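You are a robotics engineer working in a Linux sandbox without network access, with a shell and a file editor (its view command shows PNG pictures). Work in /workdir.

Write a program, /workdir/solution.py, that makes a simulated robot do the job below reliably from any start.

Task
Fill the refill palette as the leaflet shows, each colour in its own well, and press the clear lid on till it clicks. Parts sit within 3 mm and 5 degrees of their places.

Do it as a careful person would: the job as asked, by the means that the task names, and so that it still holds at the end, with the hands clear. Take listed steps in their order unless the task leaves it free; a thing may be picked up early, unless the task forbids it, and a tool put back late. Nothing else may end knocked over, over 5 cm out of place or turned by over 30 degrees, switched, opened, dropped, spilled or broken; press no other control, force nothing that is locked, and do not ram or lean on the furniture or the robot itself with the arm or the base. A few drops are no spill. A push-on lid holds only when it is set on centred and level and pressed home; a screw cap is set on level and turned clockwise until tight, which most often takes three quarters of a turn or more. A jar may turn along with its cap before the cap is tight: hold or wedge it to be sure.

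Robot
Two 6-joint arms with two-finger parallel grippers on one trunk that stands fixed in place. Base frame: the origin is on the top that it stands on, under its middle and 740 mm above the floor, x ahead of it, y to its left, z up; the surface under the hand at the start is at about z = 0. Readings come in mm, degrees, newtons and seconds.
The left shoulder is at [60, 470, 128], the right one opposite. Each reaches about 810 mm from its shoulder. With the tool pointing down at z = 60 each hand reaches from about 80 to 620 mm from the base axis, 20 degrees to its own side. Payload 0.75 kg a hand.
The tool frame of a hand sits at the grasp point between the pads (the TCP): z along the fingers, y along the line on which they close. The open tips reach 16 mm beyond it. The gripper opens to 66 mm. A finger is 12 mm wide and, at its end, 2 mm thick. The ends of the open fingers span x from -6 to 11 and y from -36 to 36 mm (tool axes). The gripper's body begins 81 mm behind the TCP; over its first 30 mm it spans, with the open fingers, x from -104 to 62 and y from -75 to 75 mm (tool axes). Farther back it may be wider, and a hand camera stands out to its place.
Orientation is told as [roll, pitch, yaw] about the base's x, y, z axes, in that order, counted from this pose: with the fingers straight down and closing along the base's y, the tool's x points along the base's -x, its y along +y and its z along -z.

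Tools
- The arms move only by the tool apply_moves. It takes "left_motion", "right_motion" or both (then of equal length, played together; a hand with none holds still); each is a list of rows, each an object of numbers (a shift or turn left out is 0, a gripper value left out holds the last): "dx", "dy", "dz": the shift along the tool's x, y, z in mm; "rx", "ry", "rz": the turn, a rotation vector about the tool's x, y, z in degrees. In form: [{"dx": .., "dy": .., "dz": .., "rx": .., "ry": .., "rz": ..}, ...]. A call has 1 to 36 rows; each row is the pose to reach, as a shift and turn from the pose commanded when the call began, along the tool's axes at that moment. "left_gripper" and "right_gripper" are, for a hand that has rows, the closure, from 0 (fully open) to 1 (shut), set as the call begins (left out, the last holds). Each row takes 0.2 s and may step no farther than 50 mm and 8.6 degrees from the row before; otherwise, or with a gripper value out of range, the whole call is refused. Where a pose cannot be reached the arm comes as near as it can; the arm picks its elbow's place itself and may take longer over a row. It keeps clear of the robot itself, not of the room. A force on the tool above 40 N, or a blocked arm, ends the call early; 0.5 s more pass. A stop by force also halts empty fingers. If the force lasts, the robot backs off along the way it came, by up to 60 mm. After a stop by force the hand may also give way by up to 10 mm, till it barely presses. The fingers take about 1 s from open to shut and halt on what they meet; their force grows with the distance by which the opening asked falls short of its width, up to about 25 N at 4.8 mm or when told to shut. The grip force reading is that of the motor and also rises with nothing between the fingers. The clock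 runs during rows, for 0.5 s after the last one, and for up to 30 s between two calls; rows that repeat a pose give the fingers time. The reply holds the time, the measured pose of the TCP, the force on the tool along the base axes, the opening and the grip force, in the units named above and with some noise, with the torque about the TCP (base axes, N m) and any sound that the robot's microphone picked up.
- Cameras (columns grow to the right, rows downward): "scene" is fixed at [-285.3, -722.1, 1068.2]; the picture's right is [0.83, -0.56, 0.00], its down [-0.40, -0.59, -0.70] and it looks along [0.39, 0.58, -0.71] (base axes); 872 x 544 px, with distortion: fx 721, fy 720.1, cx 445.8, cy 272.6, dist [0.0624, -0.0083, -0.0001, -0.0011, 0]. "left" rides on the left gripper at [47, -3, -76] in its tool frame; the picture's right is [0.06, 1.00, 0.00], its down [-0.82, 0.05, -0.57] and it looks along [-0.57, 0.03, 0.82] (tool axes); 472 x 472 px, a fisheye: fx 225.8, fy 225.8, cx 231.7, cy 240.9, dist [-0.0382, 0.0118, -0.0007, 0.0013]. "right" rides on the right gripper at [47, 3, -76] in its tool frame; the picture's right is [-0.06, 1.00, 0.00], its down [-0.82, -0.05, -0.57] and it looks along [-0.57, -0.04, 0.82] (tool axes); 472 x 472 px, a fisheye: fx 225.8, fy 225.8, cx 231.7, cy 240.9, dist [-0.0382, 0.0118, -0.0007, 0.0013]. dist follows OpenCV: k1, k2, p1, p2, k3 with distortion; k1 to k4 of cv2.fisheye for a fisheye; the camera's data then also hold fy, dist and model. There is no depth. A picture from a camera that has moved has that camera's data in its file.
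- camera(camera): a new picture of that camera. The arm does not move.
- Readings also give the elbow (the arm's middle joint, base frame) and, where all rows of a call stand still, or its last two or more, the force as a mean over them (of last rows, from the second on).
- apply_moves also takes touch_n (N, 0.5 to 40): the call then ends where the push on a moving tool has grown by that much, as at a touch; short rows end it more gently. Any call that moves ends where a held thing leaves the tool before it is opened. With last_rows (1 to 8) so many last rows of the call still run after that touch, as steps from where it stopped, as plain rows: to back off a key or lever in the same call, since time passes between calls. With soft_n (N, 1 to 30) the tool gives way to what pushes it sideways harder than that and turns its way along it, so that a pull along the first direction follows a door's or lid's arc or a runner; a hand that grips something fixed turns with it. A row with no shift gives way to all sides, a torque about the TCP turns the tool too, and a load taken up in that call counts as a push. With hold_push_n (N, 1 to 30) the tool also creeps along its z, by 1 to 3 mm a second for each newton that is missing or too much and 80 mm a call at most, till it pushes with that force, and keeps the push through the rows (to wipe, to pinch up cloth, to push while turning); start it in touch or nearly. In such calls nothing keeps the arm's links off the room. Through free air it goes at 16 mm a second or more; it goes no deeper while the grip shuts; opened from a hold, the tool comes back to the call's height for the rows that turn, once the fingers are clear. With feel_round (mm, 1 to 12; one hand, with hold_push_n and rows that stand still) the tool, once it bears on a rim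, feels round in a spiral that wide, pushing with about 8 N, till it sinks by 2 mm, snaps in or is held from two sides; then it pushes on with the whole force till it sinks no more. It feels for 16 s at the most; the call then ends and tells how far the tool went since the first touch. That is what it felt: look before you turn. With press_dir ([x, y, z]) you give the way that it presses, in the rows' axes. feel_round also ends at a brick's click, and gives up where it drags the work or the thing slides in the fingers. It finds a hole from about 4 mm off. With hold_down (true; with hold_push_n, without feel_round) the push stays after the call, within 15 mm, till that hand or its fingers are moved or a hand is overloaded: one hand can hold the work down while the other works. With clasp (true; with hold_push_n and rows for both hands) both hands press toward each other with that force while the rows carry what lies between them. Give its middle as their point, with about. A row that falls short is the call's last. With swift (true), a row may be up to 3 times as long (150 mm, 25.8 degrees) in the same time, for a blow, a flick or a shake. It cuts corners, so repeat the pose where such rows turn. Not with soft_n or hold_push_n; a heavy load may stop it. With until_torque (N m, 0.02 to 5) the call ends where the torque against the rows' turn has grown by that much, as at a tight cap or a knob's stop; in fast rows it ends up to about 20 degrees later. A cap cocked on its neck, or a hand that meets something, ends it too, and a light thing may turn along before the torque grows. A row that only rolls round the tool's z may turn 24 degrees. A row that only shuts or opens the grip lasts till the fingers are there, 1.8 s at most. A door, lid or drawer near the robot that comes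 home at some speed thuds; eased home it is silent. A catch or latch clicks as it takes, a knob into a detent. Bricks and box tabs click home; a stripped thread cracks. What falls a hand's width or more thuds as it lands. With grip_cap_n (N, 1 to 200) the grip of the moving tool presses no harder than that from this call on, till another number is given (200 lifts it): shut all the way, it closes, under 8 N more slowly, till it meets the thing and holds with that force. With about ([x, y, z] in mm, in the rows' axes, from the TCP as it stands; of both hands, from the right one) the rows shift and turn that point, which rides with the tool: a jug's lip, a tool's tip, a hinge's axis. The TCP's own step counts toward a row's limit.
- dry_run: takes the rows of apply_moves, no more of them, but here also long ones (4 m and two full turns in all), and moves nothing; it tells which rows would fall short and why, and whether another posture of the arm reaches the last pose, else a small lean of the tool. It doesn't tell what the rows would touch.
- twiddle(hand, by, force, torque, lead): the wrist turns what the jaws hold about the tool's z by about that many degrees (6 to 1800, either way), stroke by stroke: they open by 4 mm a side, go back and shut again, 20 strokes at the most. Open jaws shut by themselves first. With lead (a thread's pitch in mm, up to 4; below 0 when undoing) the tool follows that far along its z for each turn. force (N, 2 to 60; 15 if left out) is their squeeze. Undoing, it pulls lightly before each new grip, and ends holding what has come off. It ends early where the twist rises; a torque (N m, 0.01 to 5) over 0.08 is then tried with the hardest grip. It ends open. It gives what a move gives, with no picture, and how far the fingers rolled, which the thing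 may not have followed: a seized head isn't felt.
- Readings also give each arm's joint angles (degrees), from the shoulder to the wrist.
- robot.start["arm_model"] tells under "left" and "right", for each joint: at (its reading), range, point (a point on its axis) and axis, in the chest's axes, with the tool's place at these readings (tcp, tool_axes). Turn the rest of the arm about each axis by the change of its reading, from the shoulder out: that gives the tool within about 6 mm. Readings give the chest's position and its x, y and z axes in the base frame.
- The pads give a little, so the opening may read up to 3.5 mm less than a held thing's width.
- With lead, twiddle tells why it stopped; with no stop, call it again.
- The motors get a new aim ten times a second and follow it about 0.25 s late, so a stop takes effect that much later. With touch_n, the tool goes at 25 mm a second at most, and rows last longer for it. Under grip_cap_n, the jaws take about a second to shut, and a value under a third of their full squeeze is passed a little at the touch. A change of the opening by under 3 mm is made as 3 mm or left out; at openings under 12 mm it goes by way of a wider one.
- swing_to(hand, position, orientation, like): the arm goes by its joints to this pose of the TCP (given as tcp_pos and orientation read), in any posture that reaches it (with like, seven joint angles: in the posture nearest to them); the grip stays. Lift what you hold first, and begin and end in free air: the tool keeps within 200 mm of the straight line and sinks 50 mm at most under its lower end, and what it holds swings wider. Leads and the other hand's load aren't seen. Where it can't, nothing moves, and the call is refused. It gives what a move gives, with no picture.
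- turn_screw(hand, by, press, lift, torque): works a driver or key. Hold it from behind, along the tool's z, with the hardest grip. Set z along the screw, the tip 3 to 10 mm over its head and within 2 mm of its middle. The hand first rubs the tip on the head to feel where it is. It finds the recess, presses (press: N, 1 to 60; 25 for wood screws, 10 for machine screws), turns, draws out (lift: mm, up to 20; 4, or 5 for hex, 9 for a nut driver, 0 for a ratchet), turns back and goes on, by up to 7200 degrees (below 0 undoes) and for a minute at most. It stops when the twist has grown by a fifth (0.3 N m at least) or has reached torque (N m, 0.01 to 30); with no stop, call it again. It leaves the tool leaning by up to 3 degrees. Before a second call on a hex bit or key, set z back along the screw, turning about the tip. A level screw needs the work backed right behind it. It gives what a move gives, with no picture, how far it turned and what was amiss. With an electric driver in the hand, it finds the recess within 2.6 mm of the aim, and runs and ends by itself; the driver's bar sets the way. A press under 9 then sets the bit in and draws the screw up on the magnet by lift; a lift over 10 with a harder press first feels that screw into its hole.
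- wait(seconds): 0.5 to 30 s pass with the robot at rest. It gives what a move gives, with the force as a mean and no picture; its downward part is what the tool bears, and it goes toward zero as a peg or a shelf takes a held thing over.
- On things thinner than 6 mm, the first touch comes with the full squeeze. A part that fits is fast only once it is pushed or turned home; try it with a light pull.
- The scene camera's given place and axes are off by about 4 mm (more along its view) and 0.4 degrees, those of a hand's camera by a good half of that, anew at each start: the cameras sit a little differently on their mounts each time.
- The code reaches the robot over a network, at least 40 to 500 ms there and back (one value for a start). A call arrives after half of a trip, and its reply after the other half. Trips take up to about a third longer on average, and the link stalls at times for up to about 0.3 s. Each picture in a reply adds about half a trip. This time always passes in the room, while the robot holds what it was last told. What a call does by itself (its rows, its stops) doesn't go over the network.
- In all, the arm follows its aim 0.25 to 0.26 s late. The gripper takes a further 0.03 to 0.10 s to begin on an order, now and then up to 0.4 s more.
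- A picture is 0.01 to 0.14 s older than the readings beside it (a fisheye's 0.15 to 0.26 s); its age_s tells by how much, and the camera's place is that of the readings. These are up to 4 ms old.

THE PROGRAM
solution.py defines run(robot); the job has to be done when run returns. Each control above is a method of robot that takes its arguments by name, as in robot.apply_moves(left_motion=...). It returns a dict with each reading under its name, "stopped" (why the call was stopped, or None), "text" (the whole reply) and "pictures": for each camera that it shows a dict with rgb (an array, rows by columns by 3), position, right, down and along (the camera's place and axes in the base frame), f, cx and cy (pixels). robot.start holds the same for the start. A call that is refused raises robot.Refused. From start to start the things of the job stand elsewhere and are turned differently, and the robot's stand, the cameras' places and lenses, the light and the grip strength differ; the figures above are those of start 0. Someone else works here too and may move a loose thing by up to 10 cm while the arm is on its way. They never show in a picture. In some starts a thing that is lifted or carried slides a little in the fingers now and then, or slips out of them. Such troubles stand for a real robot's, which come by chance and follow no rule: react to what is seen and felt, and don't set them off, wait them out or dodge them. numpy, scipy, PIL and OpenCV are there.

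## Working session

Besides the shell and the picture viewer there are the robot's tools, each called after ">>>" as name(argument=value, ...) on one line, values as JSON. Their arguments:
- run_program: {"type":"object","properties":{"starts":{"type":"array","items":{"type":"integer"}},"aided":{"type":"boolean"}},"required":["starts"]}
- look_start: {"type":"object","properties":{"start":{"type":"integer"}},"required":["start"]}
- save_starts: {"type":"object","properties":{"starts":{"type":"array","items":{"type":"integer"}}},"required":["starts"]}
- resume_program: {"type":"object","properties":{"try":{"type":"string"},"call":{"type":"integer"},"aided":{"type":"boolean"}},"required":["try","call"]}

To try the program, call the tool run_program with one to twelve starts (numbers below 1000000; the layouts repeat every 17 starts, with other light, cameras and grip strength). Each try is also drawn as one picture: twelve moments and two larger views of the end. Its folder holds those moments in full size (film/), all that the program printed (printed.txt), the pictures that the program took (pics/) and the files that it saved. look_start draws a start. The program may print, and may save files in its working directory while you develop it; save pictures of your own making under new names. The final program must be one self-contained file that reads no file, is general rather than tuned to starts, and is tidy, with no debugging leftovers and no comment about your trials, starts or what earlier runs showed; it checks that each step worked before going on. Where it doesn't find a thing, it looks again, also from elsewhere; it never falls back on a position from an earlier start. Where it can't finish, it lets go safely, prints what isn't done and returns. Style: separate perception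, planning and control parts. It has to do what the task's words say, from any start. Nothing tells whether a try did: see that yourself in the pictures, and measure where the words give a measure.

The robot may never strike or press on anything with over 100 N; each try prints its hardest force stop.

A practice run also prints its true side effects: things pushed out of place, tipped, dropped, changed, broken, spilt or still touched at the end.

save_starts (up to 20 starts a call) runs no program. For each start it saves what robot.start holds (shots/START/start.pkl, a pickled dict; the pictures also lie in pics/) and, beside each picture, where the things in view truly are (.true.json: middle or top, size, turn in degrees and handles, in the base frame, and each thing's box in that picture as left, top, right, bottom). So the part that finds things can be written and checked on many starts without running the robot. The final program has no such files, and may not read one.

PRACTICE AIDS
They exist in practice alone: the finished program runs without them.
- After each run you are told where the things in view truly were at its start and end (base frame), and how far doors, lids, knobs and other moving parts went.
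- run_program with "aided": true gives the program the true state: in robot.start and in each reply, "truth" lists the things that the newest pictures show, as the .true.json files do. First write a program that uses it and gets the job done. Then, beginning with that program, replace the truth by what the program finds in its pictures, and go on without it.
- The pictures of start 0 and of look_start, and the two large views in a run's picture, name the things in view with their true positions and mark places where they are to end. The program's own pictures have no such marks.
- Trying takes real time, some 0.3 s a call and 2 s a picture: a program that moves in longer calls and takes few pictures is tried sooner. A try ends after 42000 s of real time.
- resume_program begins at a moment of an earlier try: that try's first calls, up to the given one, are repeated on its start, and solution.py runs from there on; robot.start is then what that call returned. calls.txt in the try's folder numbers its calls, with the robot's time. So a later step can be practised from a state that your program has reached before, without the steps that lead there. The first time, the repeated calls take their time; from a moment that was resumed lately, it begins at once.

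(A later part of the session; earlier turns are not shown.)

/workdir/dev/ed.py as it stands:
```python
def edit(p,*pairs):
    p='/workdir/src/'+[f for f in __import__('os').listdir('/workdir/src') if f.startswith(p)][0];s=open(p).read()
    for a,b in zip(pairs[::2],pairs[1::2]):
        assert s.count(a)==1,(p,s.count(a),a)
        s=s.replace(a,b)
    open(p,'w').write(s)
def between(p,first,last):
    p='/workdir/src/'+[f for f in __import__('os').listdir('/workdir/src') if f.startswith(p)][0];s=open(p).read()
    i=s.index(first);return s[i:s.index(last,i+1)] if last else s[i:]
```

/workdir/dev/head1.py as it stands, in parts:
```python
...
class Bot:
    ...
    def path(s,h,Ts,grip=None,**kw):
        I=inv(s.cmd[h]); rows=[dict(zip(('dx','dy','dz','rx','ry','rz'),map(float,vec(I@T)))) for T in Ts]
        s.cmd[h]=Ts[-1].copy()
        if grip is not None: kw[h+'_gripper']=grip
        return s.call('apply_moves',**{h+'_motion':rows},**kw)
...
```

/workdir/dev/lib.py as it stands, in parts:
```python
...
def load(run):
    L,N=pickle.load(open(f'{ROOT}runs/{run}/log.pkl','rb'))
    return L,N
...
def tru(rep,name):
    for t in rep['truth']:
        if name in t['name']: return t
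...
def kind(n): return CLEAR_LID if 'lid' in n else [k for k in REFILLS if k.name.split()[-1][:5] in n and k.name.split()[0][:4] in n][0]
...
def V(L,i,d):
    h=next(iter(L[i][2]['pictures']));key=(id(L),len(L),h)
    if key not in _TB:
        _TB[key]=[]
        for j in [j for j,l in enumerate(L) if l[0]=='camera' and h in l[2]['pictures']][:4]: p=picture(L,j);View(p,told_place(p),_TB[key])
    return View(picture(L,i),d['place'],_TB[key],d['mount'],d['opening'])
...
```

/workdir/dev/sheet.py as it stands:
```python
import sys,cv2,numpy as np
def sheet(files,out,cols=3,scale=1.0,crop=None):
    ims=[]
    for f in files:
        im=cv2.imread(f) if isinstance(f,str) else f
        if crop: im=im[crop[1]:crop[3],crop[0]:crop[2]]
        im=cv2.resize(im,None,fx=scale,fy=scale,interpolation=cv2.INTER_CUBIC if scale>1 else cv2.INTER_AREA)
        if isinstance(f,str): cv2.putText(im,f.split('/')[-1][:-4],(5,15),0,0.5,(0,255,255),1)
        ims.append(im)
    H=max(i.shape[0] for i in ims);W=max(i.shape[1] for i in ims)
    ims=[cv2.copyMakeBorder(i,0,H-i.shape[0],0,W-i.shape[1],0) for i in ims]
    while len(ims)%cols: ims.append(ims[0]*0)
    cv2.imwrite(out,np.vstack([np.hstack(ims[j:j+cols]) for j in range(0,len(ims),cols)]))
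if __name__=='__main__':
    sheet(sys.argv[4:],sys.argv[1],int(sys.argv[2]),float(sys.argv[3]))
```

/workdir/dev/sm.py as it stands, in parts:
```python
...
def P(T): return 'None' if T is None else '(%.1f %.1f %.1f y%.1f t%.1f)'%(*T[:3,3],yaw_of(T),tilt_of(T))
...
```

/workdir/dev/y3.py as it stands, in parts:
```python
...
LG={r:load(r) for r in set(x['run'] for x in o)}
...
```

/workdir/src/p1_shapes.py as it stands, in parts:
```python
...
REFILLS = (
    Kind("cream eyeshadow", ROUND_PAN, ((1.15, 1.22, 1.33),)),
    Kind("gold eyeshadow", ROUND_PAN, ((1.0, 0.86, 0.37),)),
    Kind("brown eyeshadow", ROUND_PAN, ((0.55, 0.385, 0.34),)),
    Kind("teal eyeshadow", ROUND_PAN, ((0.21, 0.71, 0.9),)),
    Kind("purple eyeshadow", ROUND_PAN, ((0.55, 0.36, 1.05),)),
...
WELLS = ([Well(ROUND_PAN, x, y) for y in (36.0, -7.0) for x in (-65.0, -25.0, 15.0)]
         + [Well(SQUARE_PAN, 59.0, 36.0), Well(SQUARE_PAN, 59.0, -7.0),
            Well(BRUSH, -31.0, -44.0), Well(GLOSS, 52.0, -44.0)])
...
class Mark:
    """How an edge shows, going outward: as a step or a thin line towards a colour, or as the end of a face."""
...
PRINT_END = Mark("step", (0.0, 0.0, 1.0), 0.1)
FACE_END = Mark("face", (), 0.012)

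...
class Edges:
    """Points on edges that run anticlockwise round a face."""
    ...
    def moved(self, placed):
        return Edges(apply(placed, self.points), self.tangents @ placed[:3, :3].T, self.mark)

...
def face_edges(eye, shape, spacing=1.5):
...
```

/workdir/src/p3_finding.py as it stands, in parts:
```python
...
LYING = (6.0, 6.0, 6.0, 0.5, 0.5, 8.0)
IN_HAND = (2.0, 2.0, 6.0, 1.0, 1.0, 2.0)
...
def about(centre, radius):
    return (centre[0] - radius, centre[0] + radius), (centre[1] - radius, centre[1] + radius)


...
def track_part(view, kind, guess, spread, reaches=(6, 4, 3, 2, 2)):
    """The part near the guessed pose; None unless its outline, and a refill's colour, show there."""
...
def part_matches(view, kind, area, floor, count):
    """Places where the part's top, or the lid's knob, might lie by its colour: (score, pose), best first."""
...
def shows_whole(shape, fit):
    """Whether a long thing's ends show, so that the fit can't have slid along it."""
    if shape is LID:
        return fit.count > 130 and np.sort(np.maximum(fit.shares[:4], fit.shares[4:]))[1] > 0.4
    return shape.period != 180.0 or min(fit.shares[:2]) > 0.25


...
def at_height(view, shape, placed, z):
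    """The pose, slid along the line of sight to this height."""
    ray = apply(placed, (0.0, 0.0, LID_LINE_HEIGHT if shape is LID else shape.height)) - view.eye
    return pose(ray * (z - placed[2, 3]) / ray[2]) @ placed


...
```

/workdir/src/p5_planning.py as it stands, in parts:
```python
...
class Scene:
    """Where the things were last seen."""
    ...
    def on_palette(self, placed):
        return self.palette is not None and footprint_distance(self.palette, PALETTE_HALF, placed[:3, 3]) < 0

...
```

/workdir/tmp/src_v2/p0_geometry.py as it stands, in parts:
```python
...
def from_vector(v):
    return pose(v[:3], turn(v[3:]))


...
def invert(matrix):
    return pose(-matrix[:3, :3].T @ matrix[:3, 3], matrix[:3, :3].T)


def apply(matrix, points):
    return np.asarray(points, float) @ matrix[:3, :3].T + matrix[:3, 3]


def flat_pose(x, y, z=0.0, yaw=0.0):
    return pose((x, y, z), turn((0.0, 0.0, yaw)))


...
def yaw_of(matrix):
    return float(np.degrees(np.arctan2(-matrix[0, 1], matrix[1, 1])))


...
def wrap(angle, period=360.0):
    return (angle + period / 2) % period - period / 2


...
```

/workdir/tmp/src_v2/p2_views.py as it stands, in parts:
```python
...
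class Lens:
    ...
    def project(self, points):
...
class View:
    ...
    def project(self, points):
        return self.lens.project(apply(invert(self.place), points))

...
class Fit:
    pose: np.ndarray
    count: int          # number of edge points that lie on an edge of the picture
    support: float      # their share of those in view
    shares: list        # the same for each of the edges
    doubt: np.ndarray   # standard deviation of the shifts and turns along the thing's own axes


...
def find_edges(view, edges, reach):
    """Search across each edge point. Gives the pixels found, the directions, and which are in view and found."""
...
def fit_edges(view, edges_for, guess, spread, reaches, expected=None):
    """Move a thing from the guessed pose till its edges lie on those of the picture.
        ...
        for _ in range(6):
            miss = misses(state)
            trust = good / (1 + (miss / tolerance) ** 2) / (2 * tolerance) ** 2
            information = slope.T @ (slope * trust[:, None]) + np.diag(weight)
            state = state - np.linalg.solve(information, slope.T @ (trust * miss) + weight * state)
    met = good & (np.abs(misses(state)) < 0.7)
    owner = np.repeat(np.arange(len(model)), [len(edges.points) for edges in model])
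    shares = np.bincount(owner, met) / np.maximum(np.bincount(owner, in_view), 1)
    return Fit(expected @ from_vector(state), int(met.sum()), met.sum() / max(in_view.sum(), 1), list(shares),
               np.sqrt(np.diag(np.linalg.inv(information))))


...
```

View /tmp/a.png

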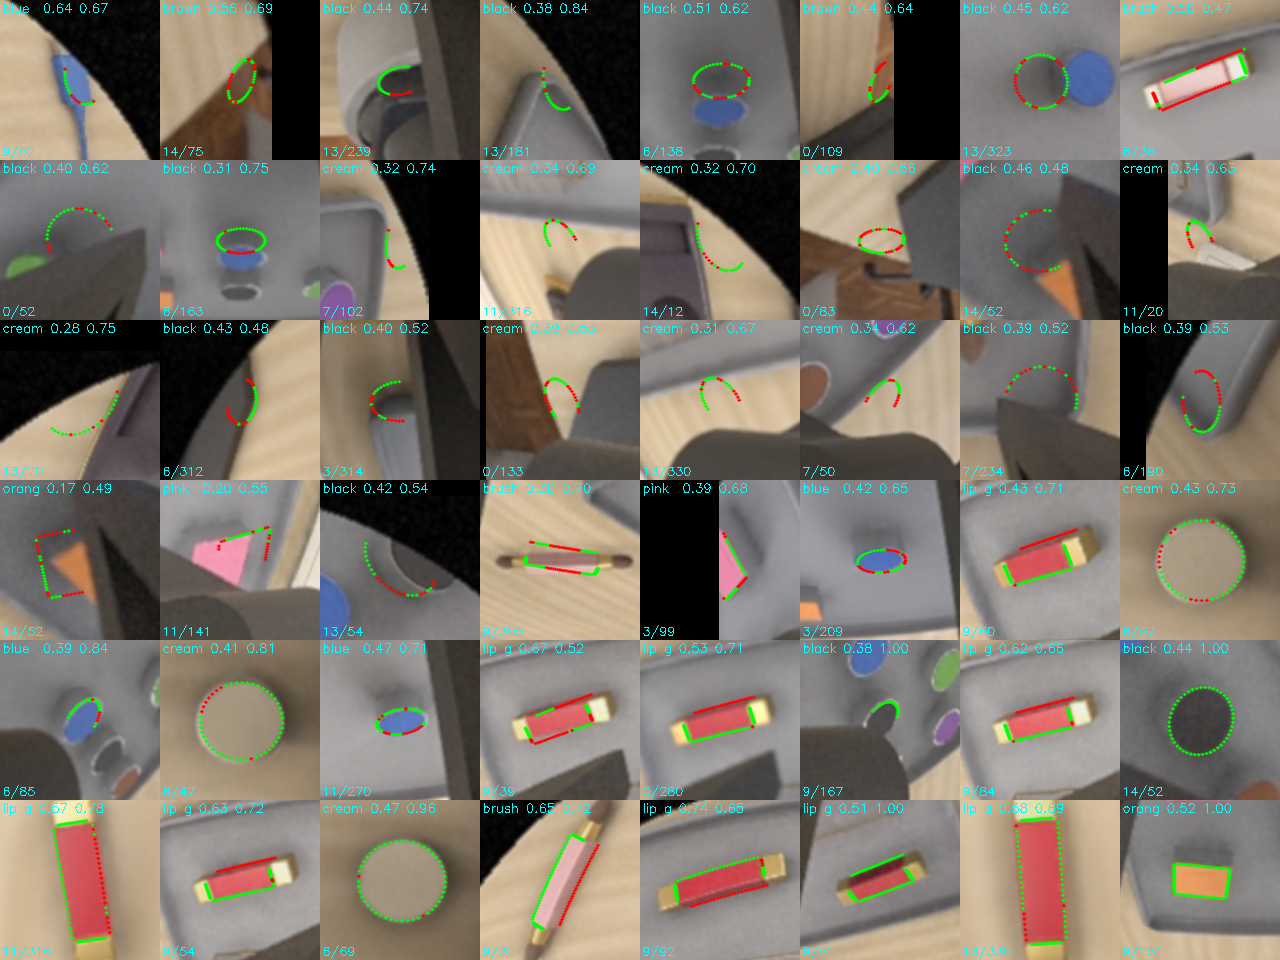

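```bash
cd /workdir; cat > dev/y4.py <<'P'
import sys;sys.path.insert(0,'/workdir/dev')
from y3 import *
best={}
for r in o:
    if r['dist']<16 and r['z']<12:
        k=(r['run'],r['call'],r['kind'])
        if k not in best or best[k]['q']<r['q']: best[k]=r
T=list(best.values());F=[r for r in o if r['dist']>30]
last=None
for r in sorted(T+F,key=lambda r:(r['run'],r['call'])):
    if last!=(r['run'],r['call']):
        L,N=LG[r['run']];d=[d for i,t,d in N if i==r['call'] and t=='look'][0];v=V(L,r['call'],d);last=(r['run'],r['call'])
    sh=kind(r['kind']).shape
    for th in (0.012,0.02,0.03,0.045):
        met=[]
        for e in face_edges(apply(invert(r['pose']),v.eye),sh):
            e=Edges(e.points,e.tangents,Mark(e.mark.style,e.mark.cue,th if e.mark is FACE_END else e.mark.least)).moved(r['pose'])
            f,a,iv,g=find_edges(v,e,2);met+=list(g&(np.abs(((v.project(e.points)-f)*a).sum(1))<.7))
        r[th]=np.mean(met)
q=lambda a,ps:np.round(np.percentile(a,ps),2) if len(a) else '-'
for kd in REFILLS:
    t=[r for r in T if r['kind']==kd.name and r['off']<.6];f=[r for r in F if r['kind']==kd.name]
    print(kd.name,len(t),len(f))
    for th in (0.012,0.02,0.03,0.045): print('   ',th,'T',q([r[th] for r in t],(0,10,50)),'F',q([r[th] for r in f],(50,90,100)),' q T',q([r[th]*r['score'] for r in t],(0,10,50)),'F',q([r[th]*r['score'] for r in f],(90,100)))
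P
python3 dev/y4.py
```

```text
cream eyeshadow 11 213
    0.012 T [0.75 0.83 1.  ] F [0.4  0.54 0.6 ]  q T [0.33 0.34 0.68] F [0.12 0.21]
    0.02 T [0.75 0.83 1.  ] F [0.33 0.48 0.58]  q T [0.33 0.34 0.68] F [0.11 0.2 ]
    0.03 T [0.75 0.79 1.  ] F [0.27 0.38 0.54]  q T [0.32 0.33 0.68] F [0.1  0.18]
    0.045 T [0.75 0.79 1.  ] F [0.17 0.29 0.46]  q T [0.32 0.33 0.68] F [0.07 0.18]
gold eyeshadow 6 0
    0.012 T [1. 1. 1.] F -  q T [0.85 0.86 0.89] F -
    0.02 T [1. 1. 1.] F -  q T [0.85 0.86 0.89] F -
    0.03 T [1. 1. 1.] F -  q T [0.85 0.86 0.89] F -
    0.045 T [1. 1. 1.] F -  q T [0.85 0.86 0.89] F -
brown eyeshadow 5 15
    0.012 T [1. 1. 1.] F [0.44 0.54 0.71]  q T [0.73 0.73 0.75] F [0.19 0.4 ]
    0.02 T [1. 1. 1.] F [0.38 0.51 0.54]  q T [0.73 0.73 0.75] F [0.18 0.3 ]
    0.03 T [1. 1. 1.] F [0.33 0.41 0.5 ]  q T [0.73 0.73 0.75] F [0.18 0.21]
    0.045 T [1. 1. 1.] F [0.29 0.4  0.5 ]  q T [0.73 0.73 0.75] F [0.17 0.19]
teal eyeshadow 9 0
    0.012 T [0.65 0.88 1.  ] F -  q T [0.42 0.53 0.79] F -
    0.02 T [0.65 0.88 1.  ] F -  q T [0.42 0.53 0.79] F -
    0.03 T [0.65 0.88 1.  ] F -  q T [0.42 0.53 0.79] F -
    0.045 T [0.65 0.88 1.  ] F -  q T [0.42 0.53 0.79] F -
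purple eyeshadow 9 0
    0.012 T [0.42 0.43 0.85] F -  q T [0.4  0.42 0.83] F -
    0.02 T [0.42 0.43 0.85] F -  q T [0.4  0.42 0.83] F -
    0.03 T [0.42 0.43 0.85] F -  q T [0.4  0.42 0.83] F -
    0.045 T [0.42 0.43 0.85] F -  q T [0.4  0.42 0.83] F -
black eyeshadow 15 50
    0.012 T [0.27 0.86 1.  ] F [0.44 0.57 0.77]  q T [0.11 0.53 0.85] F [0.2  0.31]
    0.02 T [0.27 0.86 1.  ] F [0.41 0.55 0.77]  q T [0.11 0.53 0.85] F [0.19 0.31]
    0.03 T [0.27 0.86 1.  ] F [0.32 0.46 0.77]  q T [0.11 0.53 0.85] F [0.17 0.27]
    0.045 T [0.25 0.86 1.  ] F [0.28 0.4  0.73]  q T [0.1  0.53 0.85] F [0.15 0.26]
blue eyeshadow 17 4
    0.012 T [0.4  0.44 0.9 ] F [0.29 0.35 0.38]  q T [0.29 0.34 0.82] F [0.16 0.19]
    0.02 T [0.4  0.44 0.9 ] F [0.29 0.34 0.35]  q T [0.29 0.34 0.82] F [0.16 0.19]
    0.03 T [0.4  0.44 0.9 ] F [0.26 0.34 0.35]  q T [0.29 0.34 0.82] F [0.16 0.19]
    0.045 T [0.4  0.44 0.9 ] F [0.25 0.31 0.31]  q T [0.29 0.34 0.82] F [0.16 0.19]
green eyeshadow 12 0
    0.012 T [0.79 0.79 0.98] F -  q T [0.7  0.77 0.87] F -
    0.02 T [0.79 0.79 0.98] F -  q T [0.7  0.77 0.87] F -
    0.03 T [0.79 0.79 0.98] F -  q T [0.7  0.77 0.87] F -
    0.045 T [0.79 0.79 0.98] F -  q T [0.7  0.77 0.87] F -
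pink blusher 11 0
    0.012 T [0.47 0.58 0.8 ] F -  q T [0.44 0.56 0.76] F -
    0.02 T [0.47 0.58 0.8 ] F -  q T [0.44 0.56 0.76] F -
    0.03 T [0.47 0.58 0.8 ] F -  q T [0.44 0.56 0.76] F -
    0.045 T [0.47 0.58 0.8 ] F -  q T [0.44 0.56 0.76] F -
orange blusher 13 14
    0.012 T [0.43 0.66 0.99] F [0.47 0.59 0.63]  q T [0.3  0.63 0.85] F [0.1  0.12]
    0.02 T [0.43 0.66 0.99] F [0.39 0.57 0.58]  q T [0.3  0.63 0.85] F [0.09 0.11]
    0.03 T [0.43 0.66 0.99] F [0.38 0.52 0.55]  q T [0.3  0.63 0.85] F [0.08 0.11]
    0.045 T [0.43 0.66 0.99] F [0.34 0.43 0.47]  q T [0.3  0.63 0.85] F [0.07 0.09]
brush 10 1
    0.012 T [0.67 0.83 0.95] F [0.47 0.47 0.47]  q T [0.53 0.58 0.77] F [0.27 0.27]
    0.02 T [0.67 0.83 0.95] F [0.47 0.47 0.47]  q T [0.53 0.58 0.77] F [0.27 0.27]
    0.03 T [0.67 0.83 0.95] F [0.47 0.47 0.47]  q T [0.53 0.58 0.77] F [0.27 0.27]
    0.045 T [0.67 0.83 0.95] F [0.46 0.46 0.46]  q T [0.53 0.58 0.77] F [0.27 0.27]
lip gloss 7 2
    0.012 T [0.63 0.65 0.77] F [0.73 0.73 0.73]  q T [0.37 0.41 0.52] F [0.12 0.12]
    0.02 T [0.63 0.65 0.77] F [0.71 0.72 0.72]  q T [0.37 0.41 0.52] F [0.12 0.12]
    0.03 T [0.63 0.65 0.77] F [0.71 0.71 0.71]  q T [0.37 0.41 0.52] F [0.11 0.11]
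    0.045 T [0.63 0.65 0.77] F [0.71 0.71 0.71]  q T [0.37 0.41 0.52] F [0.11 0.11]
```

```bash
cd /workdir; python3 - <<'P'
import sys;sys.path.insert(0,'dev')
from ed import *
edit('p1','FACE_END = Mark("face", (), 0.012)','FACE_END = Mark("face", (), 0.03)')
edit('p2','''    support: float      # their share of those in view
''','''    whole: float        # their share of all the edge points
    support: float      # their share of those in view
''','''    return Fit(expected @ from_vector(state), int(met.sum()), met.sum() / max(in_view.sum(), 1), list(shares),
               np.sqrt''','''    return Fit(expected @ from_vector(state), int(met.sum()), met.mean(), met.sum() / max(in_view.sum(), 1), list(shares),
               np.sqrt''')
P
cat > dev/y5.py <<'P'
"""Replay the successful track_part calls of held and seated parts; and search the palette for each refill."""
import sys;sys.path.insert(0,'/workdir/dev')
from lib import *
A=[];B=[]
for run in sys.argv[2:]:
    L,N=load(run);looks={i:d for i,t,d in N if t=='look'};T={};TT={}
    for i,(n,kw,rep) in enumerate(L):
        for t in rep.get('truth') or []: T[t['name']]=t
        TT[i]=dict(T)
    pal={i:d['fit']['pose'] for i,t,d in N if t=='follow_palette' and d['fit']}
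    srch={i for i,t,d in N if t=='search_part'}
    for i,d in looks.items():
        tp=[e for j,t,e in N if j==i and t=='track_part' and e['fit'] and 'lid' not in e['part']]
        if not tp or i in srch: continue
        v=V(L,i,d);e=max(tp,key=lambda e:e['fit']['count'])
        f=fit_edges(v,lambda eye:face_edges(eye,kind(e['part']).shape),e['guess'],LYING if d['opening']>kind(e['part']).shape.grip_width+2 else IN_HAND,(4,3,2,2))
        A.append((run,i,e['part'],d['opening']>kind(e['part']).shape.grip_width+2,e['fit']['count'],f.count,f.support))
        if i in pal and d['tool'][2,3]>58 and d['opening']>kind(e['part']).shape.grip_width+2:
            s=Scene();s.palette=pal[i]
            for kd in REFILLS:
                tt=[t for nm,t in TT[i].items() if kd.name.split()[-1][:5] in nm and kd.name.split()[0][:4] in nm]
                if kd.name!=e['part'] and kd.name[:4] not in('blac','brow','crea','gold','oran'): continue
                c=np.array(tt[0]['centre']) if tt else np.zeros(3)
                for score,g in part_matches(v,kd,about(v.eye,140.),11.,5):
                    if not s.on_palette(g): continue
                    fit=track_part(v,kd,g,LYING,(5,4,3,2,2))
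                    if fit is None or not shows_whole(kd.shape,fit): continue
                    B.append(dict(run=run,call=i,kind=kd.name,own=kd.name==e['part'],score=score,whole=fit.whole,support=fit.support,pose=fit.pose,dist=np.linalg.norm(at_height(v,kd.shape,fit.pose,8)[:2,3]-c[:2])))
pickle.dump((A,B),open(sys.argv[1],'wb'))
P
export OMP_NUM_THREADS=1; time (python3 dev/y5.py tmp/y5a.pkl 016_start0 016_start3 016_start6 016_start7 & python3 dev/y5.py tmp/y5b.pkl 016_start9 016_start11 016_start13 016_start14; wait)
python3 - <<'P'
import sys;sys.path.insert(0,'dev')
from lib import *
a=pickle.load(open('tmp/y5a.pkl','rb'));b=pickle.load(open('tmp/y5b.pkl','rb'));A=a[0]+b[0];B=a[1]+b[1]
q=lambda a,ps:np.round(np.percentile(a,ps),2) if len(a) else '-'
for kd in REFILLS:
    for op in (False,True):
        r=[x for x in A if x[2]==kd.name and x[3]==op]
        if r: print(kd.name,'open' if op else 'held',len(r),'ratio',q([x[5]/x[4] for x in r],(0,10,50)),'sup',q([x[6] for x in r],(0,10,50)))
for kd in REFILLS:
    t=[r for r in B if r['kind']==kd.name and r['own'] and r['dist']<14];f=[r for r in B if r['kind']==kd.name and r['dist']>25]
    print(kd.name,len(t),len(f),'T q',q([r['score']*r['whole'] for r in t],(0,50)),'whole',q([r['whole'] for r in t],(0,50)),'F q',q([r['score']*r['whole'] for r in f],(50,90,100)),'whole',q([r['whole'] for r in f],(50,90,100)))
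P
```

```text
cream eyeshadow held 22 ratio [0.94 0.97 1.  ] sup [0.5  0.67 0.88]
cream eyeshadow open 24 ratio [0.95 0.97 1.  ] sup [0.67 0.71 0.95]
gold eyeshadow held 24 ratio [0.92 0.97 1.  ] sup [0.61 0.72 0.89]
gold eyeshadow open 24 ratio [0.97 0.98 1.  ] sup [0.75 0.79 1.  ]
brown eyeshadow held 27 ratio [0.88 0.91 1.  ] sup [0.46 0.64 0.85]
brown eyeshadow open 24 ratio [0.86 0.97 1.  ] sup [0.65 0.67 0.88]
teal eyeshadow held 27 ratio [0.76 0.92 1.  ] sup [0.65 0.71 0.88]
teal eyeshadow open 24 ratio [0.75 0.98 1.  ] sup [0.65 0.75 1.  ]
purple eyeshadow held 46 ratio [0.9  0.97 1.  ] sup [0.56 0.76 0.86]
purple eyeshadow open 25 ratio [0.78 0.94 1.  ] sup [0.6  0.72 1.  ]
black eyeshadow held 33 ratio [0.9  0.96 1.  ] sup [0.77 0.82 0.91]
black eyeshadow open 24 ratio [0.91 0.96 1.  ] sup [0.73 0.9  1.  ]
pink blusher held 40 ratio [0.96 0.97 1.  ] sup [0.55 0.71 0.81]
pink blusher open 33 ratio [0.92 1.   1.  ] sup [0.62 0.78 0.88]
orange blusher held 46 ratio [0.96 1.   1.  ] sup [0.62 0.68 0.9 ]
orange blusher open 25 ratio [0.99 0.99 1.  ] sup [0.88 0.9  0.96]
brush held 31 ratio [0.92 0.97 1.  ] sup [0.69 0.73 0.86]
brush open 33 ratio [0.98 0.99 1.  ] sup [0.7  0.77 0.95]
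lip gloss held 41 ratio [0.93 0.96 1.  ] sup [0.61 0.71 0.8 ]
lip gloss open 29 ratio [0.94 0.98 1.  ] sup [0.68 0.72 0.83]
cream eyeshadow 7 2 T q [0.64 0.9 ] whole [0.73 1.  ] F q [0.06 0.08 0.08] whole [0.33 0.38 0.4 ]
gold eyeshadow 8 0 T q [0.58 0.78] whole [1. 1.] F q - whole -
brown eyeshadow 8 0 T q [0.51 0.71] whole [1. 1.] F q - whole -
teal eyeshadow 8 0 T q [0.6 0.9] whole [1. 1.] F q - whole -
purple eyeshadow 8 0 T q [0.8 0.9] whole [1. 1.] F q - whole -
black eyeshadow 8 30 T q [0.48 0.61] whole [1. 1.] F q [0.2  0.29 0.33] whole [0.99 1.   1.  ]
blue eyeshadow 0 0 T q - whole - F q - whole -
green eyeshadow 0 0 T q - whole - F q - whole -
pink blusher 21 0 T q [0.11 0.64] whole [0.46 0.76] F q - whole -
orange blusher 21 0 T q [0.09 0.14] whole [0.47 0.58] F q - whole -
brush 14 0 T q [0.46 0.73] whole [0.65 0.96] F q - whole -
lip gloss 10 0 T q [0.52 0.73] whole [0.8  0.94] F q - whole -
real	0m19.465s
user	0m35.323s
sys	0m0.319s
```

```bash
cd /workdir; python3 dev/sm.py 016_start9 305 450 | cut -c1-170; python3 - <<'P'
import sys;sys.path.insert(0,'dev')
from lib import *
L,N=load('016_start9');last=None
for i in range(305,450):
    rep=L[i][2]
    s=[(t['name'][:6],t['centre'],t['yaw'],t['tilt']) for t in rep.get('truth') or [] if 'orange' in t['name'] or 'pink' in t['name'] or t['name']=='refill palette']
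    if s and s!=last and L[i][0]=='camera': print(i,s);last=s
P
```

```text
 305     0 crossing (15.3 -6.9 8.0 y-40.3 t0.1)
 305     0 check_seated off [0.29 0.12 0.  ] yaw -40.3
 305     0 put_in_place {'part': 'pink blusher'}
 309     0 crossing (345.3 239.6 2.7 y-88.0 t0.1)
 310   527 settle calls 0
 311   528 sink left -1.1 at [345.46 238.8    9.2 ] calls 1
 314   532 pick_up pink blusher left held (4.4 -0.0 23.3 y-0.0 t0.0) op 30.8 calls 9
 321   542 settle calls 4
 323   543 settle calls 1
 323   543 line_up (352.8 -14.8 7.7 y-93.5 t0.1) held (4.5 -0.0 24.0 y-0.0 t0.0) calls 9
 326   546 sink left -0.3 at [352.56 -14.6    9.88] calls 3
 330   551 sink left 1.1 at [352.12 -14.22   8.22] calls 4
 335     0 crossing (57.4 34.8 11.1 y-0.5 t0.0)
 335     0 check_seated off [-1.59 -1.16  0.  ] yaw -0.5
 335     0 put_in_place {'part': 'orange blusher'}
 339     0 crossing (349.2 320.2 3.3 y-98.0 t0.0)
 340   563 settle calls 0
 341   564 sink left -0.2 at [349.14 319.69  10.41] calls 1
 344   567 pick_up orange blusher left held (3.5 -0.0 24.2 y-0.0 t0.0) op 30.8 calls 9
 349   576 settle calls 2
 350     0 settle calls 0
 350     0 line_up (310.1 -12.3 7.4 y176.5 t0.1) held (3.5 -0.0 24.1 y-0.0 t0.0) calls 6
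 353   579 sink left 2.1 at [310.48 -13.29  11.97] calls 3
 360   590 settle calls 3
 361     0 settle calls 0
 361     0 line_up (309.9 -12.2 7.9 y-93.5 t0.1) held (4.1 -0.0 22.8 y-0.0 t0.0) calls 7
 364   594 sink left 3.2 at [310.61 -12.34  13.61] calls 3
 372   601 settle calls 4
 373     0 settle calls 0
 373     0 line_up (309.9 -13.4 7.8 y-93.5 t0.2) held (4.3 -0.0 22.5 y-0.0 t0.0) calls 8
 376   605 sink left 4.8 at [310.04 -14.58  15.12] calls 3
 383   615 settle calls 3
 384     0 settle calls 0
 384     0 line_up (311.3 -12.6 7.4 y176.6 t0.1) held (3.7 -0.0 23.6 y-0.0 t0.0) calls 7
 387   619 sink left 3.7 at [311.6  -14.3   13.57] calls 3
 393   625 settle calls 2
 394     0 settle calls 0
 394     0 line_up (310.1 -13.4 7.5 y176.6 t0.1) held (3.5 -0.0 23.8 y-0.0 t0.0) calls 6
 397   628 sink left 2.3 at [310.93 -13.49  12.3 ] calls 3
 404   639 settle calls 3
 405     0 settle calls 0
 405     0 line_up (309.0 -12.3 7.9 y-93.5 t0.2) held (4.1 -0.0 22.9 y-0.0 t0.0) calls 7
 409   644 sink left 2.5 at [310.3  -12.09  12.99] calls 4
 410     0 recover {}
 415   654 sink left 2.8 at [348.94 320.59   5.43] calls 3
 417   656 put_in_place {'part': 'orange blusher'}
 421     0 crossing (348.8 319.0 2.9 y-97.6 t0.0)
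 422   662 settle calls 0
 423   663 sink left -1.5 at [347.88 319.79   8.93] calls 1
 426   667 pick_up orange blusher left held (2.7 -0.0 22.9 y-0.0 t0.0) op 30.8 calls 9
 437   682 settle calls 8
 440   685 settle calls 2
 440   685 line_up (310.3 -12.3 7.3 y176.5 t0.1) held (2.7 -0.0 22.8 y-0.0 t0.0) calls 14
 445   691 sink left 1.6 at [310.76 -13.55  12.04] calls 5
 447   693 sink left 5.2 at [310.86 -13.65  12.04] calls 2
305 [('refill', [322.0, 46.0, 7.0], -94.0, 0), ('pink b', [348.0, 240.0, 10.0], -89.0, 0), ('orange', [353.0, 320.0, 10.0], -98.0, 0)]
313 [('refill', [322.0, 46.0, 7.0], -94.0, 0), ('pink b', [349.0, 240.0, 11.0], -89.0, 0), ('orange', [353.0, 320.0, 10.0], -98.0, 0)]
316 [('refill', [322.0, 46.0, 7.0], -94.0, 0), ('pink b', [354.0, -14.0, 43.0], -94.0, 1), ('orange', [353.0, 320.0, 10.0], -98.0, 0)]
322 [('refill', [322.0, 46.0, 7.0], -94.0, 0), ('pink b', [354.0, -15.0, 23.0], -94.0, 1), ('orange', [353.0, 320.0, 10.0], -98.0, 0)]
333 [('refill', [321.0, 46.0, 7.0], -94.0, 0), ('pink b', [353.0, -15.0, 14.0], -94.0, 0), ('orange', [353.0, 320.0, 10.0], -98.0, 0)]
343 [('refill', [321.0, 46.0, 7.0], -94.0, 0), ('pink b', [353.0, -15.0, 14.0], -94.0, 0), ('orange', [353.0, 320.0, 11.0], -98.0, 0)]
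346 [('refill', [321.0, 46.0, 7.0], -94.0, 0), ('pink b', [353.0, -15.0, 14.0], -94.0, 0), ('orange', [310.0, -11.0, 42.0], 176.0, 1)]
350 [('refill', [321.0, 46.0, 7.0], -94.0, 0), ('pink b', [353.0, -15.0, 14.0], -94.0, 0), ('orange', [311.0, -13.0, 23.0], 176.0, 1)]
354 [('refill', [321.0, 46.0, 7.0], -94.0, 0), ('pink b', [353.0, -15.0, 14.0], -94.0, 0), ('orange', [311.0, -13.0, 19.0], 176.0, 1)]
356 [('refill', [321.0, 46.0, 7.0], -94.0, 0), ('pink b', [353.0, -15.0, 14.0], -94.0, 0), ('orange', [312.0, -13.0, 40.0], -94.0, 1)]
361 [('refill', [321.0, 46.0, 7.0], -94.0, 0), ('pink b', [353.0, -15.0, 14.0], -94.0, 0), ('orange', [311.0, -14.0, 24.0], -94.0, 1)]
365 [('refill', [321.0, 46.0, 7.0], -94.0, 0), ('pink b', [353.0, -15.0, 14.0], -94.0, 0), ('orange', [311.0, -13.0, 19.0], -94.0, 1)]
367 [('refill', [321.0, 46.0, 7.0], -94.0, 0), ('pink b', [353.0, -15.0, 14.0], -94.0, 0), ('orange', [311.0, -13.0, 41.0], -94.0, 1)]
373 [('refill', [321.0, 46.0, 7.0], -94.0, 0), ('pink b', [353.0, -15.0, 14.0], -94.0, 0), ('orange', [310.0, -15.0, 23.0], -94.0, 1)]
377 [('refill', [321.0, 46.0, 7.0], -94.0, 0), ('pink b', [353.0, -15.0, 14.0], -94.0, 0), ('orange', [311.0, -15.0, 20.0], -94.0, 1)]
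379 [('refill', [321.0, 46.0, 7.0], -94.0, 0), ('pink b', [353.0, -15.0, 14.0], -94.0, 0), ('orange', [310.0, -12.0, 43.0], 176.0, 1)]
384 [('refill', [321.0, 46.0, 7.0], -94.0, 0), ('pink b', [353.0, -15.0, 14.0], -94.0, 0), ('orange', [312.0, -13.0, 24.0], 176.0, 1)]
388 [('refill', [321.0, 46.0, 7.0], -94.0, 0), ('pink b', [353.0, -15.0, 14.0], -94.0, 0), ('orange', [312.0, -14.0, 20.0], 176.0, 1)]
390 [('refill', [321.0, 46.0, 7.0], -94.0, 0), ('pink b', [353.0, -15.0, 14.0], -94.0, 0), ('orange', [311.0, -11.0, 42.0], 176.0, 1)]
394 [('refill', [321.0, 46.0, 7.0], -94.0, 0), ('pink b', [353.0, -15.0, 14.0], -94.0, 0), ('orange', [311.0, -14.0, 25.0], 176.0, 1)]
398 [('refill', [321.0, 46.0, 7.0], -94.0, 0), ('pink b', [353.0, -15.0, 14.0], -94.0, 0), ('orange', [311.0, -13.0, 19.0], 177.0, 1)]
400 [('refill', [321.0, 46.0, 7.0], -94.0, 0), ('pink b', [353.0, -15.0, 14.0], -94.0, 0), ('orange', [311.0, -14.0, 41.0], -94.0, 1)]
405 [('refill', [321.0, 46.0, 7.0], -94.0, 0), ('pink b', [353.0, -15.0, 14.0], -94.0, 0), ('orange', [310.0, -13.0, 22.0], -94.0, 1)]
410 [('refill', [321.0, 46.0, 7.0], -94.0, 0), ('pink b', [353.0, -15.0, 14.0], -94.0, 0), ('orange', [311.0, -13.0, 19.0], -94.0, 1)]
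419 [('refill', [321.0, 46.0, 7.0], -94.0, 0), ('pink b', [353.0, -15.0, 14.0], -94.0, 0), ('orange', [352.0, 319.0, 10.0], -98.0, 0)]
425 [('refill', [321.0, 46.0, 7.0], -94.0, 0), ('pink b', [353.0, -15.0, 14.0], -94.0, 0), ('orange', [352.0, 318.0, 11.0], -98.0, 0)]
428 [('refill', [321.0, 46.0, 7.0], -94.0, 0), ('pink b', [353.0, -15.0, 14.0], -94.0, 0), ('orange', [312.0, -13.0, 43.0], 176.0, 1)]
438 [('refill', [321.0, 46.0, 7.0], -94.0, 0), ('pink b', [353.0, -15.0, 14.0], -94.0, 0), ('orange', [313.0, -14.0, 27.0], 176.0, 1)]
```

```bash
cd /workdir; cat > dev/y6.py <<'P'
"""First sinks of each insertion: where the part truly was, relative to its well."""
import sys;sys.path.insert(0,'/workdir/dev')
from lib import *
from collections import defaultdict
R=[]
for run in sys.argv[1:]:
    L,N=load(run);part=None
    cams=[i for i,l in enumerate(L) if l[0]=='camera']
    def rel(i,part,w):
        rep=L[i][2];p=tru(rep,'refill palette');t=[t for t in rep['truth'] if part.split()[-1][:5] in t['name'] and part.split()[0][:4] in t['name']]
        if not p or not t: return None
        t=t[0];P=flat_pose(*p['centre'][:2],0,p['yaw']);return np.r_[apply(invert(P),t['centre'])-(w.x,w.y,0),wrap(t['yaw']-p['yaw'],90),t['tilt']]
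    pal=None
    for k,(i,tag,d) in enumerate(N):
        if tag=='follow_palette' and d['fit']: pal=d['fit']['pose']
        if tag=='put_in_place': part=d['part']
        if tag=='line_up' and d['target'] is not None and 'lid' not in part:
            loc=apply(invert(pal),d['target'][:3,3]);w=min(WELLS,key=lambda w:np.hypot(w.x-loc[0],w.y-loc[1]))
            sinks=[]
            for j,t,e in N[k+1:]:
                if t!='sink': break
                sinks.append((j,e))
            if not sinks: continue
            nxt=[c for c in cams if c>sinks[-1][0]][0]
            ok=len(sinks)>1
            at=apply(invert(pal),sinks[-1][1]['at'])-(w.x,w.y,0)
            R.append(dict(run=run,i=i,part=part,ok=ok,rel=rel(nxt,part,w),at=at,first=apply(invert(pal),sinks[0][1]['at'])-(w.x,w.y,0),nudge=loc[:2]-(w.x,w.y),yaw=wrap(yaw_of(d['target'])-yaw_of(pal)),low=[e['left'] for j,e in sinks],calls=[e['calls'] for j,e in sinks]))
pickle.dump(R,open('tmp/y6.pkl','wb'))
for r in R:
    if not r['ok'] or r['low'][1]>2.5: print(r['run'][4:],r['i'],r['part'][:8],'ok' if r['ok'] else 'MISS','true',None if r['rel'] is None else r['rel'].round(1),'est',r['at'].round(1),'nudge',r['nudge'].round(1),'yaw %.0f'%r['yaw'],np.round(r['low'],1),r['calls'])
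for nm in ('eyesh','blush','brush','gloss'):
    a=np.array([r['rel'] for r in R if r['ok'] and nm in r['part'] and r['rel'] is not None]);print(nm,len(a),'miss',sum(not r['ok'] and nm in r['part'] for r in R),'mean',a.mean(0),'sd',a.std(0))
P
python3 dev/y6.py 016_start{0,3,6,7,9,11,13,14}
```

```text
start0 175 black ey ok true [-0.2  0.5 14.   0.   0. ] est [-0.6  0.5 10.1] nudge [0. 0.] yaw 0 [-0.2  2.6] [1, 2]
start0 297 lip glos MISS true [ 0.8  1.3 19.   0.   0. ] est [ 0.1  0.5 14.6] nudge [ 0. -0.] yaw 0 [4.1] [3]
start6 193 black ey MISS true [  1.4  -0.2  19.  -30.    0. ] est [ 1.   0.4 13.3] nudge [0. 0.] yaw -40 [2.8] [3]
start7 90 brown ey ok true [ 0.8 -0.4 14.  41.   0. ] est [-0.4 -0.4 10.1] nudge [0. 0.] yaw 80 [1.2 2.6] [2, 3]
start7 138 purple e ok true [-0.  -0.1 14.  11.   0. ] est [-0.2 -0.1 10. ] nudge [ 0. -0.] yaw -180 [0.7 2.5] [1, 3]
start9 350 orange b MISS true [ 0.6  1.1 19.   0.   1. ] est [ 1.   0.4 12.6] nudge [0. 0.] yaw -90 [2.1] [3]
start9 361 orange b MISS true [ 0.6  1.1 19.   0.   1. ] est [ 0.1  0.8 13.7] nudge [-0.  0.] yaw 0 [3.2] [3]
start9 373 orange b MISS true [ 2.5  1.3 20.   0.   1. ] est [ 2.4  0.2 15.3] nudge [ 1.2 -0. ] yaw 0 [4.8] [3]
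start9 384 orange b MISS true [ 1.5  2.2 20.   0.   1. ] est [ 1.7  1.6 14.2] nudge [0.  1.2] yaw -90 [3.7] [3]
start9 394 orange b MISS true [ 0.6  1.1 19.   1.   1. ] est [ 1.   0.8 12.8] nudge [ 1. -0.] yaw -90 [2.3] [3]
start9 405 orange b MISS true [ 0.6  1.1 19.   0.   1. ] est [-0.2  0.3 13.1] nudge [ 0. -1.] yaw 0 [2.5] [4]
start9 440 orange b ok true [-0.4  0.1 14.   0.   0. ] est [ 1.3  0.7 12.7] nudge [0. 0.] yaw -90 [1.6 5.2] [5, 2]
start11 193 black ey MISS true [  0.8   0.1  19.  -31.    1. ] est [ 0.2  0.5 12.6] nudge [0. 0.] yaw -40 [1.9] [3]
start11 207 black ey MISS true [-0.8 -2.2 20.   9.   1. ] est [-1.4 -1.1 14.3] nudge [0. 0.] yaw 0 [3.2] [3]
start11 219 black ey ok true [-0.2 -0.1 14.   9.   0. ] est [-0.2  0.5 10.6] nudge [1.2 0. ] yaw 0 [0.5 3.1] [2, 2]
start11 356 lip glos MISS true [-2.8 -4.8 20.   0.   0. ] est [-3.4 -4.4 15.5] nudge [ 0. -0.] yaw 0 [4.9] [4]
start11 374 lip glos MISS true [-1.4 -1.5 20.   0.   0. ] est [-0.5 -1.  14.5] nudge [0. 0.] yaw 0 [3.8] [3]
start13 97 brown ey MISS true [ -0.8   0.7  19.  -39.    0. ] est [-0.5  0.6 12.7] nudge [0. 0.] yaw 80 [1.9] [3]
start14 143 purple e MISS true [ 0.2  0.1 15.   9.   1. ] est [ 1.6 -0.9 12.9] nudge [0. 0.] yaw -180 [2.3] [3]
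start14 155 purple e MISS true [-0.8  0.1 15.   9.   2. ] est [ 2.3 -0.7 13. ] nudge [-0. -0.] yaw -180 [2.5] [3]
start14 164 purple e MISS true [ 0.2  0.1 17.   9.  13. ] est [ 2.9  0.  15.7] nudge [-1.2  0. ] yaw -180 [5.2] [6]
start14 182 purple e MISS true [ 0.3 -0.9 17.  10.  13. ] est [ 2.6  0.7 14.1] nudge [1.2 0. ] yaw -180 [3.5] [4]
start14 195 purple e MISS true [ 0.3 -0.9 17.   9.  14. ] est [ 2.8 -0.4 14. ] nudge [ 0. -1.] yaw -180 [3.5] [3]
start14 209 purple e MISS true [-0.7 -0.9 17.   9.  15. ] est [ 2.2 -0.4 14.1] nudge [0. 1.] yaw -180 [3.6] [4]
start14 237 purple e MISS true [ 1.2  1.2 19.   9.   0. ] est [ 0.   0.2 12.9] nudge [0. 0.] yaw -180 [2.4] [3]
start14 367 pink blu MISS true [ 1.8  0.1 20.   1.   1. ] est [-0.3  0.8 15.2] nudge [ 0. -0.] yaw 0 [4.5] [3]
start14 380 pink blu MISS true [ 1.8  0.1 19.   0.   1. ] est [-0.2  0.6 14. ] nudge [0. 0.] yaw 0 [3.5] [4]
start14 471 orange b MISS true [ 1.2  1.1 19.   0.   0. ] est [ 0.5  0.4 12.4] nudge [0. 0.] yaw 0 [1.9] [3]
start14 482 orange b ok true [ 1.2  1.1 14.   0.   0. ] est [-1.   0.6 10.2] nudge [0. 0.] yaw 0 [0.  2.7] [1, 2]
start14 514 brush MISS true [ 0.5 -0.1 19.   0.   0. ] est [ 0.3  0.2 13.5] nudge [ 0. -0.] yaw -180 [3.] [4]
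eyesh 47 miss 11 mean [-0.01 -0.03 14.   -1.68  0.  ] sd [ 0.64  0.41  0.   26.67  0.  ]
blush 19 miss 9 mean [-0.02  0.12 14.    0.    0.  ] sd [0.63 0.75 0.   0.32 0.  ]
brush 8 miss 1 mean [-0.43 -0.02 16.    0.12  0.  ] sd [0.56 0.48 0.   0.6  0.  ]
gloss 8 miss 3 mean [ 0.21 -0.1  16.    0.12  0.  ] sd [0.23 0.21 0.   0.6  0.  ]
```

```bash
cd /workdir; cat > dev/th.py <<'P'
"""th.py run from to part: truth of a part, the palette, and where the tool believes it is."""
import sys;sys.path.insert(0,'/workdir/dev')
from lib import *
from sm import P
L,N=load(sys.argv[1]);lo,hi=int(sys.argv[2]),int(sys.argv[3]);looks={i:d for i,t,d in N if t=='look'}
for i in range(lo,hi):
    if i in looks:
        rep=L[i][2];t=tru(rep,sys.argv[4]);p=tru(rep,'refill palette');T=looks[i]['tool']
        print(i,'tool',P(T),'op %.1f'%looks[i]['opening'],'part',t and (t['centre'],t['yaw'],t['tilt']),'in tool',t and apply(invert(T),t['centre']).round(1),'pal',p and (p['centre'],p['yaw']))
P
python3 dev/sm.py 016_start14 120 166 -v| grep -v "search_part\|look " | grep -v "track_part [^p]" | grep -v "track_part pink" | cut -c1-170; python3 dev/th.py 016_start14 120 170 purple
```

```text
 122   194 sink left 1.7 at [286.83  92.16   9.18] calls 3
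 125     0 follow_palette (291.2 26.5 -0.1 y-92.6 t0.2) n201 s0.82
 127     0 follow_palette (291.3 26.2 -0.1 y-92.4 t0.1) n219 s0.82
 127     0 crossing (-65.3 -7.2 7.3 y-179.9 t0.1)
 127     0 check_seated off [-0.27 -0.21  0.  ] yaw 0.1
 127     0 put_in_place {'part': 'purple eyeshadow'}
 129     0 track_part purple eyeshadow (228.4 355.8 4.0 y-0.0 t0.0) -> (228.4 355.5 -0.0 y0.0 t0.0) n48 s1.00
 131     0 track_part purple eyeshadow (228.5 355.5 4.0 y80.0 t0.0) -> (229.3 356.9 4.3 y80.0 t0.1) n38 s0.79
 131     0 crossing (228.9 355.5 7.6 y80.0 t0.1)
 131     0 resting_pose (229.1 355.5 7.6 y80.0 t0.0)
 133   207 settle calls 1
 134   208 sink left -1.5 at [228.7  355.51  13.1 ] calls 1
 136     0 track_part purple eyeshadow (228.5 355.1 7.9 y80.2 t0.6) -> (228.3 353.7 8.3 y80.2 t0.6) n27 s0.79
 136     0 track_part purple eyeshadow (228.5 355.1 4.4 y80.2 t0.6) -> (228.3 353.8 8.1 y80.2 t0.6) n25 s0.74
 137   212 pick_up purple eyeshadow left held (4.2 -0.0 22.9 y-0.0 t0.0) op 24.6 calls 10
 139     0 track_part purple eyeshadow (286.0 52.7 35.4 y87.4 t0.2) -> (286.0 54.4 30.8 y87.4 t0.6) n31 s0.84
 139     0 track_part purple eyeshadow (286.0 52.7 31.9 y87.4 t0.2) -> (285.1 52.4 34.7 y87.4 t0.3) n19 s0.54
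 139     0 follow_palette (291.7 26.3 -0.1 y-92.6 t0.1) n266 s0.82
 142   220 settle calls 2
 143     0 track_part purple eyeshadow (286.8 50.3 18.8 y87.2 t0.7) -> (286.8 50.8 19.3 y87.2 t0.9) n29 s0.85
 143     0 track_part purple eyeshadow (286.8 50.3 15.3 y87.2 t0.7) -> (286.9 48.1 23.4 y87.2 t0.6) n29 s0.91
 143     0 follow_palette (291.7 26.2 0.2 y-92.6 t0.2) n173 s0.67
 143     0 settle calls 0
 143     0 line_up (285.8 51.5 8.1 y87.4 t0.2) held (4.2 -0.0 22.5 y-0.0 t0.0) calls 6
 146   224 sink left 2.3 at [284.81  49.91  12.97] calls 3
 147     0 track_part purple eyeshadow (284.8 49.9 13.0 y87.1 t0.2) -> (284.9 50.3 12.2 y87.1 t0.3) n30 s0.88
 147     0 track_part purple eyeshadow (284.8 49.9 9.5 y87.1 t0.2) -> (285.0 47.5 16.4 y87.1 t0.5) n30 s0.94
 147     0 follow_palette (291.4 26.5 0.2 y-92.6 t0.2) n147 s0.68
 149     0 track_part purple eyeshadow (285.7 51.4 34.5 y87.5 t0.2) -> (285.8 52.3 33.0 y87.6 t0.5) n25 s0.74
 149     0 track_part purple eyeshadow (285.7 51.4 31.0 y87.5 t0.2) -> (284.9 51.5 32.4 y87.5 t0.2) n20 s0.57
 149     0 follow_palette (291.4 26.6 -0.1 y-92.7 t0.1) n256 s0.81
 153   230 settle calls 3
 154     0 track_part purple eyeshadow (285.9 50.2 18.5 y87.4 t0.8) -> (286.1 51.2 16.3 y87.4 t1.2) n29 s0.85
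 154     0 track_part purple eyeshadow (285.9 50.2 15.0 y87.4 t0.8) -> (286.1 48.5 20.3 y87.4 t0.7) n31 s0.94
 154     0 follow_palette (291.3 26.7 0.0 y-92.6 t0.3) n175 s0.70
 155   232 settle calls 1
 155   232 line_up (285.4 52.0 8.0 y87.4 t0.3) held (4.8 -0.0 22.6 y-0.0 t0.0) calls 8
 158   235 sink left 2.5 at [284.64  49.71  12.94] calls 3
 159     0 track_part purple eyeshadow (284.6 49.7 12.9 y87.3 t0.7) -> (284.9 50.3 13.2 y87.3 t1.0) n31 s0.91
 159     0 track_part purple eyeshadow (284.6 49.7 9.4 y87.3 t0.7) -> (284.9 47.4 17.6 y87.3 t0.8) n30 s0.97
 159     0 follow_palette (291.2 26.7 0.0 y-92.6 t0.3) n175 s0.73
 161     0 track_part purple eyeshadow (286.0 52.8 35.7 y87.6 t0.4) -> (286.3 53.2 35.2 y87.6 t0.8) n24 s0.71
 161     0 track_part purple eyeshadow (286.0 52.8 32.2 y87.6 t0.4) -> (286.0 54.6 30.6 y87.6 t0.9) n31 s0.86
 161     0 follow_palette (290.9 27.3 -0.2 y-92.6 t0.1) n270 s0.83
 163   239 settle calls 1
 164     0 track_part purple eyeshadow (285.4 52.4 19.2 y87.5 t0.7) -> (285.6 53.1 19.4 y87.5 t1.0) n32 s0.94
 164     0 track_part purple eyeshadow (285.4 52.4 15.7 y87.5 t0.7) -> (285.6 50.1 23.8 y87.5 t0.7) n30 s1.00
 164     0 follow_palette (290.8 27.4 0.0 y-92.5 t0.2) n176 s0.68
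 164     0 settle calls 0
 164     0 line_up (284.9 53.8 8.0 y87.5 t0.2) held (4.6 -0.0 21.6 y-0.0 t0.0) calls 5
125 tool (286.8 93.3 53.1 y87.7 t0.6) op 32.4 part ([229.0, 357.0, 10.0], -90.0, 0) in tool [-260.7   68.2   45.9] pal ([292.0, 28.0, 7.0], -92.0)
127 tool (288.7 139.9 84.4 y87.8 t0.2) op 32.4 part ([229.0, 357.0, 10.0], -90.0, 0) in tool [-214.7   68.3   73.9] pal ([292.0, 28.0, 7.0], -92.0)
129 tool (238.3 404.2 75.1 y80.0 t0.5) op 36.3 part ([229.0, 357.0, 10.0], -90.0, 0) in tool [48.3  1.5 65. ] pal ([292.0, 28.0, 7.0], -92.0)
131 tool (229.4 359.4 43.4 y80.0 t0.2) op 36.3 part ([229.0, 357.0, 10.0], -90.0, 0) in tool [ 2.4 -0.2 33.4] pal ([292.0, 28.0, 7.0], -92.0)
136 tool (229.2 358.0 30.7 y80.2 t0.6) op 24.6 part ([229.0, 357.0, 11.0], -90.0, 0) in tool [ 1.  -0.1 19.7] pal ([292.0, 28.0, 7.0], -92.0)
139 tool (286.1 56.8 58.3 y87.4 t0.2) op 24.6 part ([287.0, 56.0, 38.0], -83.0, 1) in tool [ 0.8 -0.9 20.3] pal ([292.0, 28.0, 7.0], -92.0)
143 tool (286.8 54.7 42.6 y87.2 t0.7) op 24.6 part ([288.0, 54.0, 22.0], -83.0, 1) in tool [ 0.5 -1.  20.6] pal ([292.0, 28.0, 7.0], -92.0)
147 tool (285.0 54.0 35.5 y87.1 t0.2) op 24.6 part ([286.0, 53.0, 15.0], -83.0, 1) in tool [ 1.  -1.  20.5] pal ([292.0, 28.0, 7.0], -92.0)
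149 tool (285.9 56.2 55.8 y87.5 t0.2) op 24.6 part ([287.0, 55.0, 35.0], -83.0, 1) in tool [ 1.1 -1.1 20.8] pal ([292.0, 28.0, 7.0], -92.0)
154 tool (285.9 55.2 39.6 y87.4 t0.8) op 24.6 part ([287.0, 54.0, 19.0], -83.0, 1) in tool [ 0.9 -1.  20.6] pal ([292.0, 28.0, 7.0], -92.0)
159 tool (284.6 54.6 35.5 y87.3 t0.7) op 24.6 part ([286.0, 54.0, 15.0], -83.0, 2) in tool [ 0.4 -1.2 20.5] pal ([292.0, 28.0, 7.0], -92.0)
161 tool (286.1 57.5 57.2 y87.6 t0.4) op 24.6 part ([287.0, 57.0, 37.0], -83.0, 1) in tool [ 0.4 -0.8 20.2] pal ([292.0, 29.0, 7.0], -92.0)
164 tool (285.4 57.3 42.0 y87.5 t0.7) op 24.6 part ([286.0, 56.0, 21.0], -83.0, 1) in tool [ 1.1 -0.5 21. ] pal ([292.0, 29.0, 7.0], -92.0)
```

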